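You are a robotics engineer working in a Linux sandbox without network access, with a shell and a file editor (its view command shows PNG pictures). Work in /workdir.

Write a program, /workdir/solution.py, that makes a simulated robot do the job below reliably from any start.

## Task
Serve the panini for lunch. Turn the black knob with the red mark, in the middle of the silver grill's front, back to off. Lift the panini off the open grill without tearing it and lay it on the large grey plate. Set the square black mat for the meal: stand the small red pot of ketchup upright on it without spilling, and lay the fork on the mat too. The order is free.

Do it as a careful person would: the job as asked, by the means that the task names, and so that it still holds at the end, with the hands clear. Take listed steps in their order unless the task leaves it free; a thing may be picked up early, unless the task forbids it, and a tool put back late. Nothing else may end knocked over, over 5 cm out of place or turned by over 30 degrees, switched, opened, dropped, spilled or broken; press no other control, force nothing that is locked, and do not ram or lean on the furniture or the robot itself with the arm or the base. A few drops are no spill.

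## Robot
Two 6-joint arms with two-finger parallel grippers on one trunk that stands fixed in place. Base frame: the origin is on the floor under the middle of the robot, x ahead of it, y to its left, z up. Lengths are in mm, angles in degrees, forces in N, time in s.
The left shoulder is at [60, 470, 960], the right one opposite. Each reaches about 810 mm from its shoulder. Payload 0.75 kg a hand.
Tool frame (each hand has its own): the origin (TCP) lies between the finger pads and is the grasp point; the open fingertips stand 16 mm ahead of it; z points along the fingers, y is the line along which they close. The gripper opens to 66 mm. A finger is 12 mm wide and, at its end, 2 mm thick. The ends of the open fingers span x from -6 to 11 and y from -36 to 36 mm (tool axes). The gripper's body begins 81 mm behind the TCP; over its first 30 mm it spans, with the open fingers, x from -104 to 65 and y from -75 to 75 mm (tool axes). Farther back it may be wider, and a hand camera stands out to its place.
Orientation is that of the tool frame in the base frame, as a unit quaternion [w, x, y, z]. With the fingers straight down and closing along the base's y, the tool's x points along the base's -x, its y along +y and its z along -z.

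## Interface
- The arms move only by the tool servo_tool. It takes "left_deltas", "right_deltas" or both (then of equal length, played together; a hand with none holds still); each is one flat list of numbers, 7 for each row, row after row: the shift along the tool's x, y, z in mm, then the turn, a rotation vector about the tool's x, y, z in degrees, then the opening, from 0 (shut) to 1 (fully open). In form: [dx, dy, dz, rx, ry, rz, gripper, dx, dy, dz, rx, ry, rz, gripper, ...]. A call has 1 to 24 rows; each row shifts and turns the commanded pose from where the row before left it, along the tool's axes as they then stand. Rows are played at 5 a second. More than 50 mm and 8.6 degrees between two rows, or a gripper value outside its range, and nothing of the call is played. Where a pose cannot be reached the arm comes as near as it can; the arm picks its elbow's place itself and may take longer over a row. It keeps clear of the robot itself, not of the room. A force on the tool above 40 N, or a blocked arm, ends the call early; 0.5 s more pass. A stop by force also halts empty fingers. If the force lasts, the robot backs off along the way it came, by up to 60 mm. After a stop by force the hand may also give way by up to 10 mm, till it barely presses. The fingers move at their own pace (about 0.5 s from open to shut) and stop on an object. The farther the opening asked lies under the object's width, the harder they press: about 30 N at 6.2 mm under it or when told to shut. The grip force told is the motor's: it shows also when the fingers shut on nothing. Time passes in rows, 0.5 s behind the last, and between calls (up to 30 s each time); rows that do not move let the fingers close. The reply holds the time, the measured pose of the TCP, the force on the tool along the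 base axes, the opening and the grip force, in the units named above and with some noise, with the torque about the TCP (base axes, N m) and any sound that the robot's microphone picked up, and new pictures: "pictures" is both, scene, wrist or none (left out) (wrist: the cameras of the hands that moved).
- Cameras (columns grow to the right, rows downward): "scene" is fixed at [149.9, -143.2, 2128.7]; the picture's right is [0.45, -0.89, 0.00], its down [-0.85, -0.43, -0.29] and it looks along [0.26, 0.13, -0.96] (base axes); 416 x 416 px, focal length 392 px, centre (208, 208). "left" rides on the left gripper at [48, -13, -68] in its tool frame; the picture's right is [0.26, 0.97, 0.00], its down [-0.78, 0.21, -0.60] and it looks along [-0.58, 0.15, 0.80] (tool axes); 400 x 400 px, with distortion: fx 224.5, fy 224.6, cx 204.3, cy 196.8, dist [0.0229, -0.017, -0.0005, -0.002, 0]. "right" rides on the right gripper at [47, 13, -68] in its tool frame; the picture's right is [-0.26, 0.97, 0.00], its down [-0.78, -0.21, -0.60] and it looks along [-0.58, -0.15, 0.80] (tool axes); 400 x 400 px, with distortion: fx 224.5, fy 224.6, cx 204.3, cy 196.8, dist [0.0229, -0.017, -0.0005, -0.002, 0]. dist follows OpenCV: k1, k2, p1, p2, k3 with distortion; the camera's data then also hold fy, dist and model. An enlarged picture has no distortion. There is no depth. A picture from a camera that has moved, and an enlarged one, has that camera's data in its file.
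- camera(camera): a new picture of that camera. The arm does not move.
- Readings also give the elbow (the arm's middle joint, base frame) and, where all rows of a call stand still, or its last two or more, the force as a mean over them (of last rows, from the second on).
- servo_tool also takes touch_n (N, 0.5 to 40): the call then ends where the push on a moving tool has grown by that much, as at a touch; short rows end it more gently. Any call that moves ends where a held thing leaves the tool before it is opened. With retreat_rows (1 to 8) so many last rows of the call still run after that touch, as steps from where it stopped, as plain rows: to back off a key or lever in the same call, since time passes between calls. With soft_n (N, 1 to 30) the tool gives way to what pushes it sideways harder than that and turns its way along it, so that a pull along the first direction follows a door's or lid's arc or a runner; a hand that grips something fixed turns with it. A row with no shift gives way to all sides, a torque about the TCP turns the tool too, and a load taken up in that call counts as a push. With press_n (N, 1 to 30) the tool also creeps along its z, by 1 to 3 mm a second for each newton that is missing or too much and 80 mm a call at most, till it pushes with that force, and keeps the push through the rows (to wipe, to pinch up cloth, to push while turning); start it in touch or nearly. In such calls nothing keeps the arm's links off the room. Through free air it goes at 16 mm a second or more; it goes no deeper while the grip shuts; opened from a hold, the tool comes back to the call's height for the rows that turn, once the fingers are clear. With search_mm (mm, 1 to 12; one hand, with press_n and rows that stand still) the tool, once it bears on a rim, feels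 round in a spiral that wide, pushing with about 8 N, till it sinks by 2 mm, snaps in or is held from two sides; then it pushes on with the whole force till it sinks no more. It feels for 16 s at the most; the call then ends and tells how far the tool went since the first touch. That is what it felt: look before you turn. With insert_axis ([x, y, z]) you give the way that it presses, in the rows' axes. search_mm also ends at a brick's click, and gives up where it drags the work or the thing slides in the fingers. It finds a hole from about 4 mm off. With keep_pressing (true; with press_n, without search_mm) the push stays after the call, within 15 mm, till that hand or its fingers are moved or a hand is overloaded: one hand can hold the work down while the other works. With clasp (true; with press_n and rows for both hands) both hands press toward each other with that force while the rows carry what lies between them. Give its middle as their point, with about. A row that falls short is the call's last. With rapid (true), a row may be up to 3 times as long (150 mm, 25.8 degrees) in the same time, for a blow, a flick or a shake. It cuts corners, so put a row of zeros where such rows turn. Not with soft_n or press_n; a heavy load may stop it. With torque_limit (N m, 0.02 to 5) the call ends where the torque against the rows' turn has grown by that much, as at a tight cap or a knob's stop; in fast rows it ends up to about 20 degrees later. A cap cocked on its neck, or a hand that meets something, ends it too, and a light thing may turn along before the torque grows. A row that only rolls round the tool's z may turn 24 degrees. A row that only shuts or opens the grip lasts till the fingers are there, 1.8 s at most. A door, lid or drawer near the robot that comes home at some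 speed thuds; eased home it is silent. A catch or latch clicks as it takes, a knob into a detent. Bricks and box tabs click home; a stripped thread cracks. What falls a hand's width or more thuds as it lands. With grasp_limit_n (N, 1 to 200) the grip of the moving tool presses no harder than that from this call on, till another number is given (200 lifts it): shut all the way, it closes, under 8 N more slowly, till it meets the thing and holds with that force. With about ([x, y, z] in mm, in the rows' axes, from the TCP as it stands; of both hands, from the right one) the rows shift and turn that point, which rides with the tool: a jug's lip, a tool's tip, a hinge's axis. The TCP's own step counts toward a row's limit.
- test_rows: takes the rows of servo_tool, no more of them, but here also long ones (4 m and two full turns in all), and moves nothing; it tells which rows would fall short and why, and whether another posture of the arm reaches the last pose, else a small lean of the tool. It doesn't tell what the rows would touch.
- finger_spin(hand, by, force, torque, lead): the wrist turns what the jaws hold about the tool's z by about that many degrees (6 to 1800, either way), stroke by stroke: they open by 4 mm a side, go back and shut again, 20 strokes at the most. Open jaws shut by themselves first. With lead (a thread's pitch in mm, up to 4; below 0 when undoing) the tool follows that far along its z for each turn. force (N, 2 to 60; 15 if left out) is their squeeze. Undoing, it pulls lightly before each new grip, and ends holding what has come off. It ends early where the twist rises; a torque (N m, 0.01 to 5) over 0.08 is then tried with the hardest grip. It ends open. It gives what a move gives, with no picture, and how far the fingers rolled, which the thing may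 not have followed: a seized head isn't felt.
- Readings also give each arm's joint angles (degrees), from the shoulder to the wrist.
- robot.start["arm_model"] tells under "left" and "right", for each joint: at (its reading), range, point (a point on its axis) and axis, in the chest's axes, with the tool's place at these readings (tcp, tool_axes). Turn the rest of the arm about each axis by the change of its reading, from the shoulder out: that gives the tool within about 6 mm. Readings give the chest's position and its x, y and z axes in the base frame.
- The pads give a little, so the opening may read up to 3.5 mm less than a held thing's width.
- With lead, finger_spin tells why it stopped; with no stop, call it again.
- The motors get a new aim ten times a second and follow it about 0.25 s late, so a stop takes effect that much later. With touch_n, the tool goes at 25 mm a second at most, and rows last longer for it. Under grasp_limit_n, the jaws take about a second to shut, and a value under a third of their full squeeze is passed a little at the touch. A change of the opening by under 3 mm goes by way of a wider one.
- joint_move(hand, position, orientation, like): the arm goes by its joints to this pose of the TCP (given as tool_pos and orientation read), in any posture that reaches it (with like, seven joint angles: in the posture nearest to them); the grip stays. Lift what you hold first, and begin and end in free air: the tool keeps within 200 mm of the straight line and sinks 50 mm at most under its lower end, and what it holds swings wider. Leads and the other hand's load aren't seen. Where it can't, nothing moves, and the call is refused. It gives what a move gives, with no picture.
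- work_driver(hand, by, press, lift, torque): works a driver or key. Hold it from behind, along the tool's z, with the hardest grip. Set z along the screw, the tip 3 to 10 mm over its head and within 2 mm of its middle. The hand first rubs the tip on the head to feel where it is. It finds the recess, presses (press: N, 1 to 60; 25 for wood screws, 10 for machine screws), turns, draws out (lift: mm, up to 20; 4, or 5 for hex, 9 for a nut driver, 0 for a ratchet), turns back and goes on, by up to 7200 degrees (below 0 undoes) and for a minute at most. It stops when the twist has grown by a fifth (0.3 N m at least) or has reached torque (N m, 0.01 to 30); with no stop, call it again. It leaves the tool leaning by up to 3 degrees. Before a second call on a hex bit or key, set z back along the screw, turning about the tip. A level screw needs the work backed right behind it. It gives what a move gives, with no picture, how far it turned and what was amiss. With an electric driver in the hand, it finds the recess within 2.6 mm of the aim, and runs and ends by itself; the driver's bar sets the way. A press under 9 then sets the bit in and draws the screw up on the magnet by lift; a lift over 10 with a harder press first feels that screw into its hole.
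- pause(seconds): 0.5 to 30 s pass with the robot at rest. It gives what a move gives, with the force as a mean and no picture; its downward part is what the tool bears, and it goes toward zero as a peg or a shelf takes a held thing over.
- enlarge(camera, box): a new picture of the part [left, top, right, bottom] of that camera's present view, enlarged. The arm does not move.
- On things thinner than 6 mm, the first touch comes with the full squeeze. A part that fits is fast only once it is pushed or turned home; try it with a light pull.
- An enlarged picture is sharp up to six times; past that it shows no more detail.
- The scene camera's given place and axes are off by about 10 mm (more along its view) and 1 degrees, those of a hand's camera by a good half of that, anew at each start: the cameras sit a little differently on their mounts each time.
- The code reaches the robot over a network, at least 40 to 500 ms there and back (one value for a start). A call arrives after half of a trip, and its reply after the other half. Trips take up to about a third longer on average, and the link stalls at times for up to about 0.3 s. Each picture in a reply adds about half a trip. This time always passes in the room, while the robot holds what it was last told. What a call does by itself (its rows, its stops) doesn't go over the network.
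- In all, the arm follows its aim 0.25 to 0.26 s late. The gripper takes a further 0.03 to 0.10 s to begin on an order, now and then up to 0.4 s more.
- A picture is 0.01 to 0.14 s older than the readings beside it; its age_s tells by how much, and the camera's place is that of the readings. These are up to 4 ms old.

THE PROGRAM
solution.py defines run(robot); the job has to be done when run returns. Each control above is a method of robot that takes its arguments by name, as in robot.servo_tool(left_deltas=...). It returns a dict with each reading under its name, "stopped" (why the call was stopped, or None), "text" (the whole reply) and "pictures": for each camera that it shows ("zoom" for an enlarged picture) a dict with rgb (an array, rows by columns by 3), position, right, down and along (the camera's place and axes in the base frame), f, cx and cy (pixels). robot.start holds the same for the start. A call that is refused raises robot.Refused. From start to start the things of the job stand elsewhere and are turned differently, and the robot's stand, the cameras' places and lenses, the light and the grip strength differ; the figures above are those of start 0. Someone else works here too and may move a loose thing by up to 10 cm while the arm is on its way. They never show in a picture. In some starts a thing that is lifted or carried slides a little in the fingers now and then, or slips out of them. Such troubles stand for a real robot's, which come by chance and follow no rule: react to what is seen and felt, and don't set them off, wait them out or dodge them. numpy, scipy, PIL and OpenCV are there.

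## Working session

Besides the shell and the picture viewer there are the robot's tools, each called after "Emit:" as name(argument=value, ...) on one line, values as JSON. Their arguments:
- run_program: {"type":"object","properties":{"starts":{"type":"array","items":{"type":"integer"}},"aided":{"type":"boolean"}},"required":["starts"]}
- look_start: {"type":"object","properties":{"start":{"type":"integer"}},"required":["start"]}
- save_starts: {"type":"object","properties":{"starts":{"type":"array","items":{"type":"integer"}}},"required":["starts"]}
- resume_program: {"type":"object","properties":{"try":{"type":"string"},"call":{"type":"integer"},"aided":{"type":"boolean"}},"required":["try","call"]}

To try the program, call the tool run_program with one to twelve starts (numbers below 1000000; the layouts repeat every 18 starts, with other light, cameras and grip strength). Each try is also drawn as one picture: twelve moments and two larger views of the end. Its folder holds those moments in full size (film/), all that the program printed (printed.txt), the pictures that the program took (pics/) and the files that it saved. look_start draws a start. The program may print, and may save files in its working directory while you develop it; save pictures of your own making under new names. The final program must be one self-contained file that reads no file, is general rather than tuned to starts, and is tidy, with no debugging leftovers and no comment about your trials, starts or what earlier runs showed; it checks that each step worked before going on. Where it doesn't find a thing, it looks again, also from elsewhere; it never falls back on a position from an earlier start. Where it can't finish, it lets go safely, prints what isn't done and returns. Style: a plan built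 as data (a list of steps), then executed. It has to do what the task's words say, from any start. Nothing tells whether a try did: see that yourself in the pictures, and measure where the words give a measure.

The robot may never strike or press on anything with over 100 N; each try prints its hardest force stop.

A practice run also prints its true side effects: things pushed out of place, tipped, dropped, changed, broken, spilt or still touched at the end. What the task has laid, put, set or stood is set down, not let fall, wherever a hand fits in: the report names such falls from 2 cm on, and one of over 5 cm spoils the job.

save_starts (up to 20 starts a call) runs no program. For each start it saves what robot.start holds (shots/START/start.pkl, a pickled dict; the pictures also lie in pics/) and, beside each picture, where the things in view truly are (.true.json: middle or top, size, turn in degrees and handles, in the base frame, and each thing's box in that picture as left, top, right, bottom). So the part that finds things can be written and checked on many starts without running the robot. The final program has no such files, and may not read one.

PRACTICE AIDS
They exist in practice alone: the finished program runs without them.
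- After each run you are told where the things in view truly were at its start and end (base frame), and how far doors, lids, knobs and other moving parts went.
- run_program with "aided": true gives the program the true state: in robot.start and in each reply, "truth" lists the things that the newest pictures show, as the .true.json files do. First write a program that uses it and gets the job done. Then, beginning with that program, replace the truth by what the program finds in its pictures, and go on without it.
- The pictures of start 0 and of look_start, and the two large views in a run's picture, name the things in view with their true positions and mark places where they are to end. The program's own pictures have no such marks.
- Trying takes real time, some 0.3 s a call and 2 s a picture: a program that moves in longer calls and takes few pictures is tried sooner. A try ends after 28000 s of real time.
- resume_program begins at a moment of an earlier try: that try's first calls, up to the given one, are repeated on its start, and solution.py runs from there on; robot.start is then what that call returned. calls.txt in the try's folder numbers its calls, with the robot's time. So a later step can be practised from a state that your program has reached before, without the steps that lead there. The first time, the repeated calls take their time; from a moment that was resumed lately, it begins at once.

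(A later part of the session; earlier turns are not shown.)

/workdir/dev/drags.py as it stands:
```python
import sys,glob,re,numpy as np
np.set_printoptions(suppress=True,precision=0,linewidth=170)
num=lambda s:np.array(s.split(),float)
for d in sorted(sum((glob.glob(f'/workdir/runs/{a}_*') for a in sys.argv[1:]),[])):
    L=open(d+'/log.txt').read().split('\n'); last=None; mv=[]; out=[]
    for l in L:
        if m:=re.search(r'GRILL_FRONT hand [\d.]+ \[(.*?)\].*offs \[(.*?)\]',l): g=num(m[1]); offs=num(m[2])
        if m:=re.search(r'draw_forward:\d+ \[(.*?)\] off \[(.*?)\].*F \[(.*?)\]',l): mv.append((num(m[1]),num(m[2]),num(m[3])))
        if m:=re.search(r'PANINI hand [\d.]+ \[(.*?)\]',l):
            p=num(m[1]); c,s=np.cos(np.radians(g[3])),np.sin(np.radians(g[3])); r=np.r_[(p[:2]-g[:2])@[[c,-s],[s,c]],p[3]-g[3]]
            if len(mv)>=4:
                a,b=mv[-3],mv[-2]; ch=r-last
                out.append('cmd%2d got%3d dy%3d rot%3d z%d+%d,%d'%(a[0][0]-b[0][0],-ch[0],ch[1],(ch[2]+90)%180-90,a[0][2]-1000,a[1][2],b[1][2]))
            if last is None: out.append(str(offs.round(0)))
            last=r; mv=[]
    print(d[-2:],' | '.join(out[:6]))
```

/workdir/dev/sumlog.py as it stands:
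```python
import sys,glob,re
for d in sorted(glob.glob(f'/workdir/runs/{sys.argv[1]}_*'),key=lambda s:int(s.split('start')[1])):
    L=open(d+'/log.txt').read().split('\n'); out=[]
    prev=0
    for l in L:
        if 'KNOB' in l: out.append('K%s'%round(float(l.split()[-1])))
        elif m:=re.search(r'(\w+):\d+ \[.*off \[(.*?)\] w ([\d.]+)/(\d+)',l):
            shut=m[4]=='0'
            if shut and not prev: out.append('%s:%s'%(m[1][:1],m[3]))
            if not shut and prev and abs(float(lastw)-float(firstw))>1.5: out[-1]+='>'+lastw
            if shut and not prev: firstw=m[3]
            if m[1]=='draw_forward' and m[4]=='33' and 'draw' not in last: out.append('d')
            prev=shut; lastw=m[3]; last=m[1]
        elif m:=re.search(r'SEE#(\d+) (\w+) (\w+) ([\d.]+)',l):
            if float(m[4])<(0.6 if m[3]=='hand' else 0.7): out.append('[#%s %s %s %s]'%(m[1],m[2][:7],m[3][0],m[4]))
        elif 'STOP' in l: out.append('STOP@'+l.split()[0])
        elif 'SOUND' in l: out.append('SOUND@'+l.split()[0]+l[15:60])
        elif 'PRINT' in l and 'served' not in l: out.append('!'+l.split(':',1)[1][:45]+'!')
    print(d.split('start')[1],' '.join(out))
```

Emit:
run_program(starts=[57,40,45,54,55,56,58,59])

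```text
start 57: the program ran to its end; ended at 238 s after 176 calls; force stops 0; side effects: none; picture: runs/023_start57/film.png
truly, at the start (base frame, mm): function dial middle [622.0, -298.0, 957.0], turned to 80.5 degrees (shut 0.0, open 80.0); panini middle [718.0, -368.0, 1024.0]; dinner plate middle [394.0, -169.0, 922.0], turned 84.0 degrees; ramekin middle [320.0, 214.0, 933.0], turned -1.0 degrees; table mat top [586.0, 177.0, 916.0], turned 4.0 degrees; fork middle [500.0, 475.0, 921.0], turned 37.0 degrees; plastic board middle [500.0, 700.0, 915.0], turned 0.0 degrees; heat dial middle [622.0, -370.0, 956.0], turned to 216.0 degrees (shut 0.0, open 216.0); top right drawer unit drawer middle [492.0, -540.0, 778.0], slid to 0.0 (shut 0.0, open 475.0); left cabinet drawer middle [492.0, 605.0, 778.0], slid to 0.0 (shut 0.0, open 475.0)
truly, at the end (base frame, mm): function dial middle [622.0, -298.0, 957.0], turned to -4.6 degrees (shut 0.0, open 80.0); panini middle [407.0, -171.0, 936.0]; dinner plate middle [394.0, -169.0, 922.0], turned 84.0 degrees; ramekin middle [569.0, 135.0, 939.0], turned 7.0 degrees; table mat top [586.0, 177.0, 916.0], turned 4.0 degrees; fork middle [599.0, 254.0, 927.0], turned 4.0 degrees; plastic board middle [500.0, 700.0, 915.0], turned 0.0 degrees
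truly, parts that move: function dial turns from 0 (shut) to 80 (open) degrees: 80.5 at the start, -4.7 to 80.5 on the way, -4.6 at the end; heat dial turns from 0 (shut) to 216 (open) degrees: 216 at the start, 216 to 216 on the way, 216 at the end; top right drawer unit drawer slides from 0 (shut) to 475 (open) mm: 0 at the start, 0 to 0 on the way, 0 at the end; left cabinet drawer slides from 0 (shut) to 475 (open) mm: 0 at the start, 0 to 0 on the way, 0 at the end; drip drawer slides from 0 (shut) to 95 (open) mm: 0 at the start, 0 to 0 on the way, 0 at the end; upper grill plate turns from 0 (shut) to 21 (open) degrees: 3.7 at the start, 2.9 to 3.7 on the way, 2.9 at the end; grill lid turns from 0 (shut) to 90 (open) degrees: 90 at the start, 90 to 90 on the way, 90 at the end; middle cabinet drawer slides from 0 (shut) to 475 (open) mm: 0 at the start, 0 to 0 on the way, 0 at the end
The panini is served.

start 40: the program ran to its end; ended at 288 s after 179 calls; force stops 0; side effects: none; picture: runs/023_start40/film.png
truly, at the start (base frame, mm): function dial middle [622.0, -248.0, 957.0], turned to 80.5 degrees (shut 0.0, open 80.0); panini middle [718.0, -318.0, 1024.0]; dinner plate middle [398.0, -157.0, 922.0], turned 81.0 degrees; ramekin middle [348.0, 227.0, 933.0], turned -179.0 degrees; table mat top [560.0, 230.0, 916.0], turned -90.0 degrees; fork middle [418.0, 490.0, 921.0], turned -77.0 degrees; heat dial middle [622.0, -320.0, 956.0], turned to 216.0 degrees (shut 0.0, open 216.0); plastic board middle [500.0, 750.0, 915.0], turned 0.0 degrees; top right drawer unit drawer middle [492.0, -490.0, 778.0], slid to 0.0 (shut 0.0, open 475.0); table mat middle [560.0, 230.0, 913.0], turned -90.0 degrees
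truly, at the end (base frame, mm): function dial middle [622.0, -248.0, 957.0], turned to -5.6 degrees (shut 0.0, open 80.0); panini middle [370.0, -164.0, 939.0]; dinner plate middle [398.0, -157.0, 922.0], turned 81.0 degrees; ramekin middle [595.0, 268.0, 939.0], turned -172.0 degrees; table mat top [560.0, 230.0, 916.0], turned -90.0 degrees; fork middle [484.0, 225.0, 927.0], turned -90.0 degrees; plastic board middle [500.0, 750.0, 915.0], turned 0.0 degrees
truly, parts that move: function dial turns from 0 (shut) to 80 (open) degrees: 80.5 at the start, -5.7 to 80.5 on the way, -5.6 at the end; heat dial turns from 0 (shut) to 216 (open) degrees: 216 at the start, 216 to 216 on the way, 216 at the end; top right drawer unit drawer slides from 0 (shut) to 475 (open) mm: 0 at the start, 0 to 0 on the way, 0 at the end; drip drawer slides from 0 (shut) to 95 (open) mm: 0 at the start, 0 to 0 on the way, 0 at the end; upper grill plate turns from 0 (shut) to 21 (open) degrees: 3.7 at the start, 2.9 to 3.7 on the way, 2.9 at the end; grill lid turns from 0 (shut) to 90 (open) degrees: 90 at the start, 90 to 90 on the way, 90 at the end; kettle switch turns from 0 (shut) to 14 (open) degrees: 0 at the start, 0 to 0 on the way, 0 at the end; microwave power dial turns from 0 (shut) to 180 (open) degrees: 180 at the start, 180 to 180 on the way, 180 at the end
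The panini is served.

start 45: the program ran to its end; ended at 394 s after 231 calls; force stops 0; side effects: none; picture: runs/023_start45/film.png
truly, at the start (base frame, mm): function dial middle [622.0, -248.0, 957.0], turned to 80.5 degrees (shut 0.0, open 80.0); panini middle [718.0, -318.0, 1024.0]; dinner plate middle [421.0, -127.0, 922.0], turned -51.0 degrees; ramekin middle [306.0, 208.0, 933.0], turned -134.0 degrees; table mat top [560.0, 230.0, 916.0], turned -90.0 degrees; fork middle [520.0, 511.0, 921.0], turned -134.0 degrees; heat dial middle [622.0, -320.0, 956.0], turned to 216.0 degrees (shut 0.0, open 216.0); table mat middle [560.0, 230.0, 913.0], turned -90.0 degrees; top right drawer unit drawer middle [492.0, -490.0, 778.0], slid to 0.0 (shut 0.0, open 475.0)
truly, at the end (base frame, mm): function dial middle [622.0, -248.0, 957.0], turned to -5.1 degrees (shut 0.0, open 80.0); panini middle [398.0, -138.0, 937.0]; dinner plate middle [421.0, -127.0, 922.0], turned -51.0 degrees; ramekin middle [518.0, 192.0, 939.0], turned -135.0 degrees; table mat top [560.0, 232.0, 916.0], turned -90.0 degrees; fork middle [563.0, 316.0, 927.0], turned -180.0 degrees; plastic board middle [500.0, 750.0, 915.0], turned 0.0 degrees
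truly, parts that move: function dial turns from 0 (shut) to 80 (open) degrees: 80.5 at the start, -5.3 to 80.5 on the way, -5.1 at the end; heat dial turns from 0 (shut) to 216 (open) degrees: 216 at the start, 216 to 216 on the way, 216 at the end; top right drawer unit drawer slides from 0 (shut) to 475 (open) mm: 0 at the start, 0 to 0 on the way, 0 at the end; drip drawer slides from 0 (shut) to 95 (open) mm: 0 at the start, 0 to 0 on the way, 0 at the end; upper grill plate turns from 0 (shut) to 21 (open) degrees: 3.7 at the start, 2.8 to 3.7 on the way, 2.8 at the end; grill lid turns from 0 (shut) to 90 (open) degrees: 90 at the start, 90 to 90 on the way, 90 at the end; middle cabinet drawer slides from 0 (shut) to 475 (open) mm: 0 at the start, 0 to 0 on the way, 0 at the end; kettle switch turns from 0 (shut) to 14 (open) degrees: 0 at the start, 0 to 0 on the way, 0 at the end
stand the pot of ketchup on the mat: the left arm was stopped: stopped in row 2 (left hand): the held thing left the tool; the commanded pose is now the measured one
The panini is served.

start 54: the program ran to its end; ended at 249 s after 176 calls; force stops 0; side effects: none; picture: runs/023_start54/film.png
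truly, at the start (base frame, mm): function dial middle [672.0, -298.0, 957.0], turned to 80.5 degrees (shut 0.0, open 80.0); panini middle [768.0, -368.0, 1024.0]; dinner plate middle [439.0, -227.0, 922.0], turned -101.0 degrees; ramekin middle [348.0, 83.0, 933.0], turned 9.0 degrees; table mat top [571.0, 156.0, 916.0], turned -90.0 degrees; fork middle [532.0, 470.0, 921.0], turned 38.0 degrees; plastic board middle [550.0, 700.0, 915.0], turned 0.0 degrees
truly, at the end (base frame, mm): function dial middle [672.0, -298.0, 957.0], turned to -6.0 degrees (shut 0.0, open 80.0); panini middle [411.0, -229.0, 939.0]; dinner plate middle [439.0, -227.0, 922.0], turned -101.0 degrees; ramekin middle [526.0, 120.0, 939.0], turned 8.0 degrees; table mat top [570.0, 160.0, 916.0], turned -90.0 degrees; fork middle [581.0, 243.0, 927.0], turned -1.0 degrees
truly, parts that move: function dial turns from 0 (shut) to 80 (open) degrees: 80.5 at the start, -6.2 to 80.5 on the way, -6 at the end; heat dial turns from 0 (shut) to 216 (open) degrees: 216 at the start, 216 to 216 on the way, 216 at the end; drip drawer slides from 0 (shut) to 95 (open) mm: 0 at the start, 0 to 0 on the way, 0 at the end; upper grill plate turns from 0 (shut) to 21 (open) degrees: 3.7 at the start, 2.9 to 3.7 on the way, 2.9 at the end; top right drawer unit drawer slides from 0 (shut) to 475 (open) mm: 0 at the start, 0 to 0 on the way, 0 at the end; grill lid turns from 0 (shut) to 90 (open) degrees: 90 at the start, 90 to 90 on the way, 90 at the end; middle cabinet drawer slides from 0 (shut) to 475 (open) mm: 0 at the start, 0 to 0 on the way, 0 at the end; kettle switch turns from 0 (shut) to 14 (open) degrees: 0 at the start, 0 to 0 on the way, 0 at the end
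The panini is served.

start 55: the program ran to its end; ended at 261 s after 200 calls; force stops 1, the hardest at 40 N; side effects: none; picture: runs/023_start55/film.png
truly, at the start (base frame, mm): function dial middle [622.0, -348.0, 957.0], turned to 80.5 degrees (shut 0.0, open 80.0); panini middle [718.0, -418.0, 1024.0]; dinner plate middle [430.0, -187.0, 922.0], turned -175.0 degrees; ramekin middle [377.0, 177.0, 933.0], turned -178.0 degrees; table mat top [618.0, 229.0, 916.0], turned 179.0 degrees; fork middle [344.0, 428.0, 921.0], turned 154.0 degrees; plastic board middle [500.0, 650.0, 915.0], turned 0.0 degrees
truly, at the end (base frame, mm): function dial middle [622.0, -348.0, 957.0], turned to 0.8 degrees (shut 0.0, open 80.0); panini middle [415.0, -119.0, 941.0]; dinner plate middle [450.0, -110.0, 922.0], turned -174.0 degrees; ramekin middle [565.0, 181.0, 939.0], turned -180.0 degrees; table mat top [618.0, 230.0, 916.0], turned 179.0 degrees; fork middle [618.0, 304.0, 927.0], turned 178.0 degrees; plastic board middle [500.0, 650.0, 915.0], turned 0.0 degrees
truly, parts that move: function dial turns from 0 (shut) to 80 (open) degrees: 80.5 at the start, 0.8 to 80.5 on the way, 0.8 at the end; heat dial turns from 0 (shut) to 216 (open) degrees: 216 at the start, 216 to 216 on the way, 216 at the end; drip drawer slides from 0 (shut) to 95 (open) mm: 0 at the start, 0 to 0 on the way, 0 at the end; upper grill plate turns from 0 (shut) to 21 (open) degrees: 3.7 at the start, 2.6 to 3.7 on the way, 2.6 at the end; grill lid turns from 0 (shut) to 90 (open) degrees: 90 at the start, 90 to 90 on the way, 90 at the end; kettle switch turns from 0 (shut) to 14 (open) degrees: 0 at the start, 0 to 0 on the way, 0 at the end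; middle cabinet drawer slides from 0 (shut) to 475 (open) mm: 0 at the start, 0 to 0 on the way, 0 at the end; microwave power dial turns from 0 (shut) to 180 (open) degrees: 180 at the start, 180 to 180 on the way, 180 at the end
lay the fork on the mat: the left hand does not see the fork where it was
The panini is served.

start 56: the program ran to its end; ended at 303 s after 176 calls; force stops 0; side effects: none; picture: runs/023_start56/film.png
truly, at the start (base frame, mm): function dial middle [622.0, -399.0, 957.0], turned to 80.5 degrees (shut 0.0, open 80.0); panini middle [718.0, -468.0, 1024.0]; dinner plate middle [381.0, -282.0, 922.0], turned 80.0 degrees; ramekin middle [332.0, 108.0, 933.0], turned 122.0 degrees; table mat top [560.0, 80.0, 916.0], turned -90.0 degrees; fork middle [500.0, 320.0, 921.0], turned 180.0 degrees; plastic board middle [500.0, 600.0, 915.0], turned 0.0 degrees; heat dial middle [622.0, -470.0, 956.0], turned to 216.0 degrees (shut 0.0, open 216.0)
truly, at the end (base frame, mm): function dial middle [622.0, -398.0, 957.0], turned to -0.7 degrees (shut 0.0, open 80.0); panini middle [383.0, -288.0, 936.0]; dinner plate middle [381.0, -282.0, 922.0], turned 80.0 degrees; ramekin middle [524.0, 64.0, 939.0], turned 128.0 degrees; table mat top [559.0, 76.0, 916.0], turned -90.0 degrees; fork middle [558.0, 169.0, 927.0], turned 180.0 degrees; plastic board middle [500.0, 600.0, 915.0], turned 0.0 degrees
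truly, parts that move: function dial turns from 0 (shut) to 80 (open) degrees: 80.5 at the start, -2.5 to 80.5 on the way, -0.7 at the end; heat dial turns from 0 (shut) to 216 (open) degrees: 216 at the start, 216 to 216 on the way, 216 at the end; upper grill plate turns from 0 (shut) to 21 (open) degrees: 3.7 at the start, 2.3 to 3.7 on the way, 2.3 at the end; grill lid turns from 0 (shut) to 90 (open) degrees: 90 at the start, 90 to 90 on the way, 90 at the end; kettle switch turns from 0 (shut) to 14 (open) degrees: 0 at the start, 0 to 0 on the way, 0 at the end; microwave power dial turns from 0 (shut) to 180 (open) degrees: 180 at the start, 180 to 180 on the way, 180 at the end; microwave timer dial turns from 0 (shut) to 300 (open) degrees: 0 at the start, 0 to 0 on the way, 0 at the end; microwave door turns from 0 (shut) to 100 (open) degrees: 0 at the start, 0 to 0 on the way, 0 at the end
The panini is served.

start 58: the program ran to its end; ended at 377 s after 261 calls; force stops 0; side effects: none; picture: runs/023_start58/film.png
truly, at the start (base frame, mm): function dial middle [622.0, -248.0, 957.0], turned to 80.5 degrees (shut 0.0, open 80.0); panini middle [718.0, -318.0, 1024.0]; dinner plate middle [398.0, -157.0, 922.0], turned 81.0 degrees; ramekin middle [348.0, 227.0, 933.0], turned -179.0 degrees; table mat top [560.0, 230.0, 916.0], turned -90.0 degrees; fork middle [418.0, 490.0, 921.0], turned -77.0 degrees; heat dial middle [622.0, -320.0, 956.0], turned to 216.0 degrees (shut 0.0, open 216.0); plastic board middle [500.0, 750.0, 915.0], turned 0.0 degrees; top right drawer unit drawer middle [492.0, -490.0, 778.0], slid to 0.0 (shut 0.0, open 475.0); table mat middle [560.0, 230.0, 913.0], turned -90.0 degrees
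truly, at the end (base frame, mm): function dial middle [622.0, -248.0, 957.0], turned to -4.6 degrees (shut 0.0, open 80.0); panini middle [407.0, -157.0, 936.0]; dinner plate middle [398.0, -157.0, 922.0], turned 81.0 degrees; ramekin middle [520.0, 269.0, 944.0], turned -172.0 degrees; table mat top [560.0, 230.0, 916.0], turned -90.0 degrees; fork middle [485.0, 232.0, 927.0], turned -90.0 degrees; plastic board middle [500.0, 750.0, 915.0], turned 0.0 degrees
truly, parts that move: function dial turns from 0 (shut) to 80 (open) degrees: 80.5 at the start, -4.7 to 80.5 on the way, -4.6 at the end; heat dial turns from 0 (shut) to 216 (open) degrees: 216 at the start, 216 to 216 on the way, 216 at the end; top right drawer unit drawer slides from 0 (shut) to 475 (open) mm: 0 at the start, 0 to 0 on the way, 0 at the end; drip drawer slides from 0 (shut) to 95 (open) mm: 0 at the start, 0 to 0 on the way, 0 at the end; upper grill plate turns from 0 (shut) to 21 (open) degrees: 3.7 at the start, 2.9 to 3.7 on the way, 2.9 at the end; grill lid turns from 0 (shut) to 90 (open) degrees: 90 at the start, 90 to 90 on the way, 90 at the end; microwave power dial turns from 0 (shut) to 180 (open) degrees: 180 at the start, 180 to 180 on the way, 180 at the end; microwave timer dial turns from 0 (shut) to 300 (open) degrees: 0 at the start, 0 to 0 on the way, 0 at the end
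lay the fork on the mat: the left hand does not see the fork where it was
lay the fork on the mat: the left hand does not see the fork where it was
lay the fork on the mat: the left hand does not see the fork where it was
lay the fork on the mat: the left hand does not see the fork where it was
lay the fork on the mat: the left hand does not see the fork where it was
Not done: lay the fork on the mat

start 59: the program ran to its end; ended at 360 s after 224 calls; force stops 1, the hardest at 40 N; side effects: none; picture: runs/023_start59/film.png
truly, at the start (base frame, mm): function dial middle [622.0, -248.0, 957.0], turned to 80.5 degrees (shut 0.0, open 80.0); panini middle [718.0, -318.0, 1024.0]; dinner plate middle [422.0, -96.0, 922.0], turned -81.0 degrees; ramekin middle [336.0, 273.0, 933.0], turned 131.0 degrees; table mat top [610.0, 266.0, 916.0], turned 8.0 degrees; fork middle [353.0, 528.0, 921.0], turned -150.0 degrees; heat dial middle [622.0, -320.0, 956.0], turned to 216.0 degrees (shut 0.0, open 216.0); plastic board middle [500.0, 750.0, 915.0], turned 0.0 degrees; top right drawer unit drawer middle [492.0, -490.0, 778.0], slid to 0.0 (shut 0.0, open 475.0); table mat middle [610.0, 266.0, 913.0], turned 8.0 degrees
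truly, at the end (base frame, mm): function dial middle [622.0, -248.0, 957.0], turned to -7.2 degrees (shut 0.0, open 80.0); panini middle [401.0, -109.0, 937.0]; dinner plate middle [422.0, -96.0, 922.0], turned -81.0 degrees; ramekin middle [569.0, 286.0, 939.0], turned 132.0 degrees; table mat top [610.0, 266.0, 916.0], turned 8.0 degrees; fork middle [475.0, 392.0, 921.0], turned -152.0 degrees; plastic board middle [500.0, 750.0, 915.0], turned 0.0 degrees
truly, parts that move: function dial turns from 0 (shut) to 80 (open) degrees: 80.5 at the start, -7.4 to 80.5 on the way, -7.2 at the end; heat dial turns from 0 (shut) to 216 (open) degrees: 216 at the start, 216 to 216 on the way, 216 at the end; top right drawer unit drawer slides from 0 (shut) to 475 (open) mm: 0 at the start, 0 to 0 on the way, 0 at the end; drip drawer slides from 0 (shut) to 95 (open) mm: 0 at the start, 0 to 0 on the way, 0 at the end; upper grill plate turns from 0 (shut) to 21 (open) degrees: 3.7 at the start, 2.9 to 3.7 on the way, 2.9 at the end; grill lid turns from 0 (shut) to 90 (open) degrees: 90 at the start, 90 to 90 on the way, 90 at the end; middle cabinet drawer slides from 0 (shut) to 475 (open) mm: 0 at the start, 0 to 0 on the way, 0 at the end; microwave power dial turns from 0 (shut) to 180 (open) degrees: 180 at the start, 180 to 180 on the way, 180 at the end
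lay the fork on the mat: the left hand does not see the fork where it was
lay the fork on the mat: the fingers have not got the fork
lay the fork on the mat: the left arm was stopped: stopped in row 15 (left hand): the held thing left the tool; the commanded pose is now the measured one
lay the fork on the mat: the fork is out of reach
lay the fork on the mat: the fork is out of reach
lay the fork on the mat: the fork is out of reach
Not done: lay the fork on the mat
```

```bash
cd /workdir && grep -n -B8 -A12 "left the tool" runs/020_start21/log.txt | cut -c1-220 | head -60
```

```text
105-133 192.1    SEE#42 FORK hand 0.73 [ 490.   468.   910.  -143.7] from [498. 468. 910.  33.] offs [-1.   0.3  0.1  2.7  0.7  1.8] 0.7s
106-134 194.6 l close_in:1034 [451. 439. 972.  36.  65.   0.] off [-1.9 -0.8  0.7] w 65.8/66 g 0.1 F [-1. -2.  8.] 
107-136 195.7    SEE#43 FORK hand 0.67 [ 504.   464.   910.  -141.4] from [490. 468. 910.  36.] offs [-1.   0.3  0.1  2.7  0.7  1.8] 1.1s
108-137 198.6 l put_on_mat:1061 [479. 444. 963.  39.  65.   0.] off [-0.2 -1.7  2.9] w 44.1/44 g 0.0 F [-13.   2.  -2.] 
109-138 200.4 l put_on_mat:1062 [492. 454. 927.  39.  65.   0.] off [-1.2 -0.7  0.5] w 44.1/44 g 0.1 F [ 0. -1.  6.] 
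110-139 201.7 l put_on_mat:1063 [492. 454. 927.  39.  65.   0.] off [-0.3 -0.  -0.1] w 7.2/0 g 33.4 F [-2. -1.  6.] 
111-140 201.7    SEE#44 MAT scene 1.00 [574.7 176.1 916.1   3.9] from [576. 176. 916.   0.] offs [-0.1  0.  -9.8  0.  -0.2 -0. ] 0.1s
112-141 203.4 l put_on_mat:1072 [492. 454. 958.  39.  65.   0.] off [-0.9  0.4 -1.2] w 7.2/0 g 33.1 F [  2.  -0. -10.] 
113:142 206.0 STOP stopped in row 10 (left hand): the held thing left the tool; the commanded pose is now the measured one
114:142 206.0 l put_on_mat:1073 [564. 248. 958.   3.  65.   0.] off [-32.   92.7  -5.9] w 0.0/0 g 23.5 F [15. -6. -2.] stopped in row 10 (left hand): the held thing left the tool; the commanded pose is now the measured o
115:142 206.0 PRINT lay the fork on the mat: the left arm was stopped: stopped in row 10 (left hand): the held thing left the tool; the commanded pose is now the measured one
116-143 207.1 l let_go:1114 [532. 341. 952.  19.  66.  -0.] off [-4.4  4.2  4.4] w 20.0/20 g 0.1 F [18. -8.  0.] 
117-144 208.7 l let_go:1115 [513. 334. 997.  19.  66.  -0.] off [-4.1  5.6 10.2] w 20.0/20 g 0.1 F [  2.   1. -10.] 
118-145 210.6 l let_go:1116 [ 513.  334. 1100.   19.   66.   -0.] off [-6.9  5.2 11.1] w 20.0/20 g 0.0 F [-15.   5. -10.] 
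119-146 213.6 l park:603 [ 200.  680. 1190.   50.   90.    0.] off [-12.4   0.1   0.4] w 66.2/66 g 0.1 F [ -5.  -8. -13.] 
120-156 213.6    SEE#45 PANINI scene 1.00 [ 368.8 -182.5 1003.6  -10.5] from [ 540.    0. 1004.    0.] offs [ 0.3  0.4 62.3 -0.6  0.5  0. ] 1.0s
121-156 213.6    SEE#46 PANINI scene 0.98 [ 369.6 -183.4  917.   -10.9] from [540.   0. 917.   0.] offs [-0.   0.1  7.1 -0.1  0.1 -0. ] 0.7s
122-156 213.6    SEE#47 MAT scene 1.00 [575.8 176.1 916.1   3.8] from [540.   0. 916.   0.] offs [-0.  -0.  -9.3 -0.  -0.2 -0. ] 0.2s
123-156 213.6    SEE#48 PLATE scene 0.87 [ 384.1 -173.   917.     0. ] from [540.   0. 917.   0.] offs [-0.  -0.   4.4  0.1 -0.4 -0. ] 0.0s
124-156 213.6    SEE#49 POT scene 0.96 [317.6 211.9 910.1   0. ] from [540.   0. 910.   0.] offs [ -0.2   0.  -16.8  -0.   -0.5  -0. ] 0.2s
125-156 213.6    SEE#50 FORK scene 0.97 [514. 400. 910.  40.] from [540.   0. 910.   0.] offs [0. 0. 0. 0. 0. 0.] 4.0s
126-157 224.5 l close_in:1029 [ 404.  417. 1093.   -9.   70.    0.] off [-8.5  6.7  7.3] w 66.2/66 g 0.1 F [2. 1. 8.] 
127-160 226.6    SEE#51 FORK hand 0.82 [524.  392.  910.   32.6] from [514. 400. 910.  40.] offs [-1.   0.3  0.1  2.7  0.7  1.8] 0.8s
```

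```bash
cd /workdir; python dev/sumlog.py 023; python dev/drags.py 023; grep -n "FORK\|PRINT\|put_on_mat\|POT" runs/023_start58/log.txt | cut -c1-170 | sed -n 1,70p
```

```text
40 [#4 POT s 0.17] K80 t:35.9 K39 t:8.3 K-4 [#16 POT s 0.17] d s:33.8>30.7 [#29 PANINI s 0.56] [#33 POT s 0.17] p:7.2 [#41 PANINI s 0.56] [#45 POT s 0.17] [#47 POT h 0.01] [#48 POT h 0.07] p:5.4 [#55 PANINI s 0.56]
45 [#1 PANINI s 0.54] [#5 POT s 0.18] K80 t:35.8 K41 t:8.7 K0 [#14 PANINI s 0.52] [#15 PANINI s 0.67] [#18 POT s 0.18] [#20 PANINI h 0.00] [#21 PANINI h 0.00] [#22 PANINI h 0.34] [#23 PANINI h 0.16] [#24 PANINI h 0.28] [#25 PANINI h 0.34] [#26 PANINI h 0.17] [#27 PANINI h 0.28] [#28 PANINI h 0.17] [#29 PANINI h 0.34] [#30 PANINI h 0.00] [#31 PANINI h 0.25] [#32 PANINI h 0.33] [#33 PANINI h 0.31] [#34 PANINI h 0.25] [#35 PANINI h 0.33] [#36 PANINI h 0.33] [#37 PANINI h 0.38] [#38 PANINI h 0.27] [#39 PANINI h 0.27] [#40 PANINI h 0.40] [#41 PANINI h 0.36] [#42 PANINI h 0.39] [#43 PANINI h 0.40] [#44 PANINI h 0.42] [#45 PANINI h 0.38] [#46 PANINI h 0.35] [#47 PANINI h 0.23] [#48 PANINI h 0.40] [#49 PANINI h 0.35] [#50 PANINI h 0.25] [#51 PANINI h 0.35] [#52 PANINI h 0.35] [#53 PANINI h 0.15] [#54 PANINI h 0.00] [#55 PANINI h 0.00] [#56 PANINI h 0.13] [#57 PANINI h 0.29] [#58 PANINI h 0.47] [#59 PANINI h 0.38] [#60 PANINI h 0.38] [#61 PANINI h 0.29] [#62 PANINI h 0.00] [#63 PANINI h 0.38] [#64 PANINI h 0.42] [#65 PANINI h 0.18] [#66 PANINI h 0.00] [#67 PANINI h 0.00] [#68 PANINI h 0.38] [#69 PANINI h 0.40] [#70 PANINI h 0.20] d s:33.4>30.8 [#83 PANINI s 0.67] [#87 POT s 0.18] p:6.6 [#95 PANINI s 0.65] [#99 POT s 0.17] [#101 POT h 0.10] [#102 POT h 0.10] p:4.4 STOP@180 ! the left arm was stopped: stopped in row 2 (!>0.0 [#108 PANINI s 0.65] [#112 POT s 0.18] [#114 POT h 0.11] [#115 POT h 0.10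] p:4.8 [#122 PANINI s 0.65]
54 K80 t:35.7 K39 t:8.7 K-2 d s:33.8>31.2 p:7.5 p:5.9
55 K79 t:35.3 K40 [#11 GRILL_F h 0.55] t:9.1 STOP@41 K2 d s:33.4>29.4 [#37 FORK h 0.50] [#38 FORK h 0.47] ! the left hand does not see the fork where it! [#46 FORK h 0.56] [#47 FORK h 0.52] p:7.0 p:5.8
56 K79 t:35.7 K39 [#11 GRILL_F h 0.52] t:39.1>18.6 K1 d [#25 GRILL_F h 0.53] s:33.5 [#29 PANINI s 0.67] p:7.2 [#41 PANINI s 0.67] [#49 POT h 0.57] p:5.1 [#52 PANINI s 0.67]
57 K80 t:35.3 K41 t:8.4 K0 d s:33.5>30.5 p:7.2 p:7.0
58 K80 t:35.6 K39 t:8.9 K-1 d s:33.7>30.7 [#29 PANINI s 0.58] p:6.8 [#41 PANINI s 0.58] [#46 FORK s 0.68] [#47 FORK h 0.40] ! the left hand does not see the fork where it! [#48 PANINI s 0.58] [#53 FORK s 0.68] [#54 FORK h 0.42] ! the left hand does not see the fork where it! [#55 PANINI s 0.58] [#60 FORK s 0.68] p:5.5 [#66 PANINI s 0.58] [#71 FORK s 0.69] [#72 FORK h 0.39] ! the left hand does not see the fork where it! [#73 PANINI s 0.58] [#78 FORK s 0.68] [#79 FORK h 0.42] ! the left hand does not see the fork where it! [#80 PANINI s 0.58] [#85 FORK s 0.68] [#86 FORK h 0.40] ! the left hand does not see the fork where it! [#87 PANINI s 0.58] [#92 FORK s 0.68] ! lay the fork on the mat!
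59 K80 t:35.9 K40 t:8.7 K-3 d s:34.4 [#26 PLATE s 0.32] [#38 FORK h 0.05] ! the left hand does not see the fork where it! STOP@145 p:25.7 ! the fingers have not got the fork!>5.8 p:6.1 STOP@176 ! the left arm was stopped: stopped in row 15 !>0.1 p:5.8 ! the fork is out of reach! ! the fork is out of reach! ! the fork is out of reach! ! lay the fork on the mat!
40 [-0. -0. -0.  2.  0.  2.] | cmd74 got 59 dy  0 rot -8 z49+9,9
45 [-0. -0.  0.  1.  0. -2.] | cmd74 got 59 dy  3 rot -6 z49+10,10
54 [ 1. -0. -0. -3.  1.  0.] | cmd74 got 59 dy  0 rot -6 z49+9,9
55 [ 1.  0. -0. -1. -0.  0.] | cmd74 got 55 dy  4 rot  0 z49+10,8
56 [ 1. -0. -0. -2. -1.  1.] | cmd75 got 57 dy -2 rot -5 z49+10,9
57 [ 1. -1.  1. -3. -2. -4.] | cmd73 got 59 dy  0 rot -8 z49+10,9
58 [-0.  0. -0.  2. -0.  2.] | cmd74 got 59 dy  0 rot -7 z49+9,9
59 [ 0. -0.  0.  1. -1. -3.] | cmd74 got 60 dy  1 rot -1 z49+11,11
7: 12   4.1    SEE#4 POT scene 0.82 [359.7 244.9 910.    0. ] from [540.   0. 910.   0.] offs [ 0.  -0.   2.1 -0.  -0.   0. ] 0.8s
8: 12   4.1    SEE#5 FORK scene 0.95 [434.  512.  910.  -75.5] from [540.   0. 910.   0.] offs [0. 0. 0. 0. 0. 0.] 28.2s
43: 58  75.7    SEE#16 POT scene 0.85 [359.9 244.9 910.    0. ] from [540.   0. 910.   0.] offs [ 0.  -0.   1.7 -0.  -0.   0. ] 0.4s
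44: 58  75.7    SEE#17 FORK scene 0.95 [434.  512.  910.  -75.5] from [540.   0. 910.   0.] offs [0. 0. 0. 0. 0. 0.] 10.3s
82:106 151.6    SEE#33 POT scene 0.82 [359.7 244.9 910.    0. ] from [540.   0. 910.   0.] offs [ 0.  -0.   2.2 -0.  -0.   0. ] 0.4s
83:106 151.6    SEE#34 FORK scene 0.95 [434.  512.  910.  -75.5] from [540.   0. 910.   0.] offs [0. 0. 0. 0. 0. 0.] 9.5s
84:107 167.8 l put_on_mat:1098 [ 435.  307. 1160.  -23.   70.    0.] off [ 0.5  0.4 -3. ] w 66.1/66 g 0.2 F [-12.   6. -11.] 
87:113 174.1    SEE#36 FORK hand 0.74 [411.2 490.7 910.  -78.5] from [421. 495. 910. -76.] offs [-1.1  0.1  0.5  3.  -0.1  1.9] 0.4s
89:116 179.8    SEE#37 FORK hand 0.75 [413.2 498.7 910.  -77. ] from [411. 491. 910. -79.] offs [-1.   0.1  0.5  2.9 -0.1  1.8] 0.3s
91:119 183.1    SEE#38 FORK hand 0.72 [414.7 493.4 910.  -77. ] from [415. 491. 910. -77.] offs [-1.   0.1  0.5  2.8 -0.1  1.7] 0.3s
92:120 185.5 l put_on_mat:1105 [412. 507. 965. -77.  85.   0.] off [-0.1  0.9  1.1] w 44.2/44 g 0.0 F [3. 1. 8.] 
93:121 187.2 l put_on_mat:1106 [412. 504. 926. -77.  85.   0.] off [0.1 0.8 0.7] w 44.2/44 g 0.1 F [3. 2. 6.] 
94:122 188.4 l put_on_mat:1107 [412. 504. 926. -77.  85.   0.] off [-0.1  0.3  0.3] w 6.8/0 g 33.1 F [0. 1. 6.] 
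96:124 190.3 l put_on_mat:1115 [412. 504. 954. -77.  85.   0.] off [-0.4  0.3  0.1] w 6.8/0 g 33.4 F [ -2.  -1. -10.] 
97:125 194.6 l put_on_mat:1116 [483. 244. 954. -91.  85.   0.] off [-0.9  1.4 -1. ] w 6.8/0 g 32.8 F [-17.   9.  -6.] 
99:127 195.9 l put_on_mat:1115 [483. 244. 954. -91.  85.   0.] off [-0.4  0.8 -0.5] w 6.8/0 g 32.6 F [-16.   8.  -4.] 
100:128 196.8 l put_on_mat:1116 [483. 244. 954. -91.  85.   0.] off [-0.3  0.7 -0.4] w 6.8/0 g 32.9 F [-15.   8.  -4.] 
101:129 198.3 l put_on_mat:1117 [483. 244. 931. -91.  85.   0.] off [0.  1.4 1.4] w 6.8/0 g 33.1 F [ 7. -3. 12.] 
102:130 199.6 l put_on_mat:1118 [483. 244. 931. -91.  85.   0.] off [-1.3  0.9 -0.4] w 25.1/25 g 0.2 F [ 2. -1.  6.] 
103:131 201.0 l put_on_mat:1119 [483. 248. 975. -91.  85.   0.] off [-0.5  1.7 -0.5] w 25.1/25 g 0.1 F [-1.  1. -9.] 
104:132 202.1 l put_on_mat:1120 [ 483.  248. 1025.  -91.   85.    0.] off [-0.5  2.1 -0.4] w 25.1/25 g 0.1 F [-2.  1. -9.] 
110:143 206.8    SEE#45 POT scene 0.85 [359.9 244.9 910.    0. ] from [540.   0. 910.   0.] offs [ 0.  -0.   1.7 -0.  -0.   0. ] 0.9s
111:143 206.8    SEE#46 FORK scene 0.68 [ 250.  -154.   910.   -85.9] from [540.   0. 910.   0.] offs [0. 0. 0. 0. 0. 0.] 15.9s
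113:146 226.6    SEE#47 FORK hand 0.40 [ 203.2 -223.3  910.   -91.8] from [ 237. -171.  910.  -86.] offs [-0.9  0.1  0.4  2.7 -0.1  1.7] 0.5s
114:146 226.6 PRINT lay the fork on the mat: the left hand does not see the fork where it was
123:160 235.0    SEE#52 POT scene 0.85 [359.9 244.9 910.    0. ] from [540.   0. 910.   0.] offs [ 0.  -0.   1.7 -0.  -0.   0. ] 0.3s
124:160 235.0    SEE#53 FORK scene 0.68 [ 250.  -154.   910.   -85.9] from [540.   0. 910.   0.] offs [0. 0. 0. 0. 0. 0.] 11.6s
126:163 252.8    SEE#54 FORK hand 0.42 [ 201.2 -223.3  910.   -91.8] from [ 237. -171.  910.  -86.] offs [-0.9  0.1  0.4  2.6 -0.   1.6] 0.3s
127:163 252.8 PRINT lay the fork on the mat: the left hand does not see the fork where it was
136:177 261.0    SEE#59 POT scene 0.85 [359.9 244.8 910.    0. ] from [540.   0. 910.   0.] offs [ 0.  -0.   1.7 -0.  -0.   0. ] 0.7s
137:177 261.0    SEE#60 FORK scene 0.68 [ 250.  -154.   910.   -85.9] from [540.   0. 910.   0.] offs [0. 0. 0. 0. 0. 0.] 12.6s
139:180 279.2    SEE#61 POT hand 0.81 [345.2 230.8 909.9   0. ] from [347. 228. 910.   0.] offs [-1.1  0.5 -0.2  3.2  0.9  1.9] 0.1s
141:183 282.9    SEE#62 POT hand 0.94 [346.5 230.2 910.3   0. ] from [345. 231. 910.   0.] offs [-1.1  0.5  0.   3.3  0.6  1.7] 0.1s
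143:186 285.4    SEE#63 POT hand 0.95 [346.8 229.4 910.4   0. ] from [347. 230. 910.   0.] offs [-1.2  0.5  0.2  3.5  0.3  1.6] 0.1s
144:187 286.8 l put_on_mat:1105 [315. 201. 994. -40.  80.   0.] off [-1.4  1.1 -0.8] w 36.0/36 g 0.0 F [-9.  9. -3.] 
145:188 288.7 l put_on_mat:1106 [321. 197. 954. -40.  80.   0.] off [-0.6  1.5  0.7] w 36.0/36 g 0.1 F [ 2. -3.  7.] 
146:189 290.0 l put_on_mat:1107 [321. 197. 954. -40.  80.   0.] off [-0.6  1.9 -0.7] w 5.5/0 g 33.1 F [-2.  2.  6.] 
148:191 291.8 l put_on_mat:1115 [321. 197. 982. -40.  80.   0.] off [-0.8  2.7 -4.5] w 5.1/0 g 32.8 F [  0.   0. -12.] 
149:192 294.9 l put_on_mat:1116 [494. 236. 982. -41.  80.   0.] off [-1.6  1.6 -3.2] w 5.1/0 g 32.3 F [-18.   9.  -8.] 
151:194 296.1 l put_on_mat:1115 [494. 236. 982. -41.  80.   0.] off [-0.8  1.4 -3. ] w 5.1/0 g 33.2 F [-17.   8.  -8.] 
152:195 297.0 l put_on_mat:1116 [494. 236. 982. -41.  80.   0.] off [-0.6  1.3 -2.8] w 5.1/0 g 33.1 F [-16.   7.  -7.] 
153:196 298.5 l put_on_mat:1117 [494. 236. 959. -41.  80.   0.] off [ 2.9 -1.2  5.4] w 5.1/0 g 33.6 F [16. -9. 15.] 
154:197 299.8 l put_on_mat:1118 [494. 236. 959. -41.  80.   0.] off [1.2 0.  0.5] w 22.8/23 g 0.0 F [ 3. -2.  4.] 
155:198 301.2 l put_on_mat:1119 [ 488.  242. 1004.  -41.   80.    0.] off [-0.2  0.8  0.5] w 22.8/23 g 0.1 F [-2.  0. -9.] 
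156:199 302.3 l put_on_mat:1120 [ 488.  242. 1054.  -41.   80.    0.] off [0.6 1.8 0.8] w 22.8/23 g 0.1 F [-19.   8. -10.] 
162:210 306.2    SEE#70 POT scene 0.84 [532.7 287.3 910.1   0. ] from [540.   0. 910.   0.] offs [ -0.    0.  -12.9   0.   -0.   -0. ] 0.2s
163:210 306.2    SEE#71 FORK scene 0.69 [ 250.  -154.   910.   -85.9] from [540.   0. 910.   0.] offs [0. 0. 0. 0. 0. 0.] 4.3s
165:213 320.5    SEE#72 FORK hand 0.39 [ 256.  -195.3  910.   -90.4] from [ 248. -171.  910.  -86.] offs [-1.2  0.5  0.2  3.4  0.3  1.5] 0.1s
166:213 320.5 PRINT lay the fork on the mat: the left hand does not see the fork where it was
175:227 329.0    SEE#77 POT scene 0.83 [532.7 287.3 910.1   0. ] from [540.   0. 910.   0.] offs [ -0.    0.  -12.9   0.   -0.   -0. ] 0.2s
176:227 329.0    SEE#78 FORK scene 0.68 [ 250.  -154.   910.   -85.9] from [540.   0. 910.   0.] offs [0. 0. 0. 0. 0. 0.] 4.2s
178:230 343.0    SEE#79 FORK hand 0.42 [ 203.2 -217.3  910.   -91.8] from [ 237. -171.  910.  -86.] offs [-1.1  0.5  0.2  3.3  0.3  1.5] 0.1s
179:230 343.0 PRINT lay the fork on the mat: the left hand does not see the fork where it was
188:244 351.5    SEE#84 POT scene 0.83 [532.7 287.3 910.1   0. ] from [540.   0. 910.   0.] offs [ -0.   0. -13.   0.  -0.  -0.] 0.2s
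189:244 351.5    SEE#85 FORK scene 0.68 [ 250.  -154.   910.   -85.9] from [540.   0. 910.   0.] offs [0. 0. 0. 0. 0. 0.] 5.1s
191:247 366.7    SEE#86 FORK hand 0.40 [ 256.  -199.3  910.   -88.9] from [ 248. -171.  910.  -86.] offs [-1.1  0.5  0.2  3.1  0.3  1.4] 0.1s
192:247 366.7 PRINT lay the fork on the mat: the left hand does not see the fork where it was
201:261 374.9    SEE#91 POT scene 0.83 [532.7 287.3 910.1   0. ] from [540.   0. 910.   0.] offs [ -0.    0.  -12.8   0.   -0.   -0. ] 0.3s
202:261 374.9    SEE#92 FORK scene 0.68 [ 250.  -154.   910.   -85.9] from [540.   0. 910.   0.] offs [0. 0. 0. 0. 0. 0.] 5.1s
203:261 374.9 PRINT Not done: lay the fork on the mat
```

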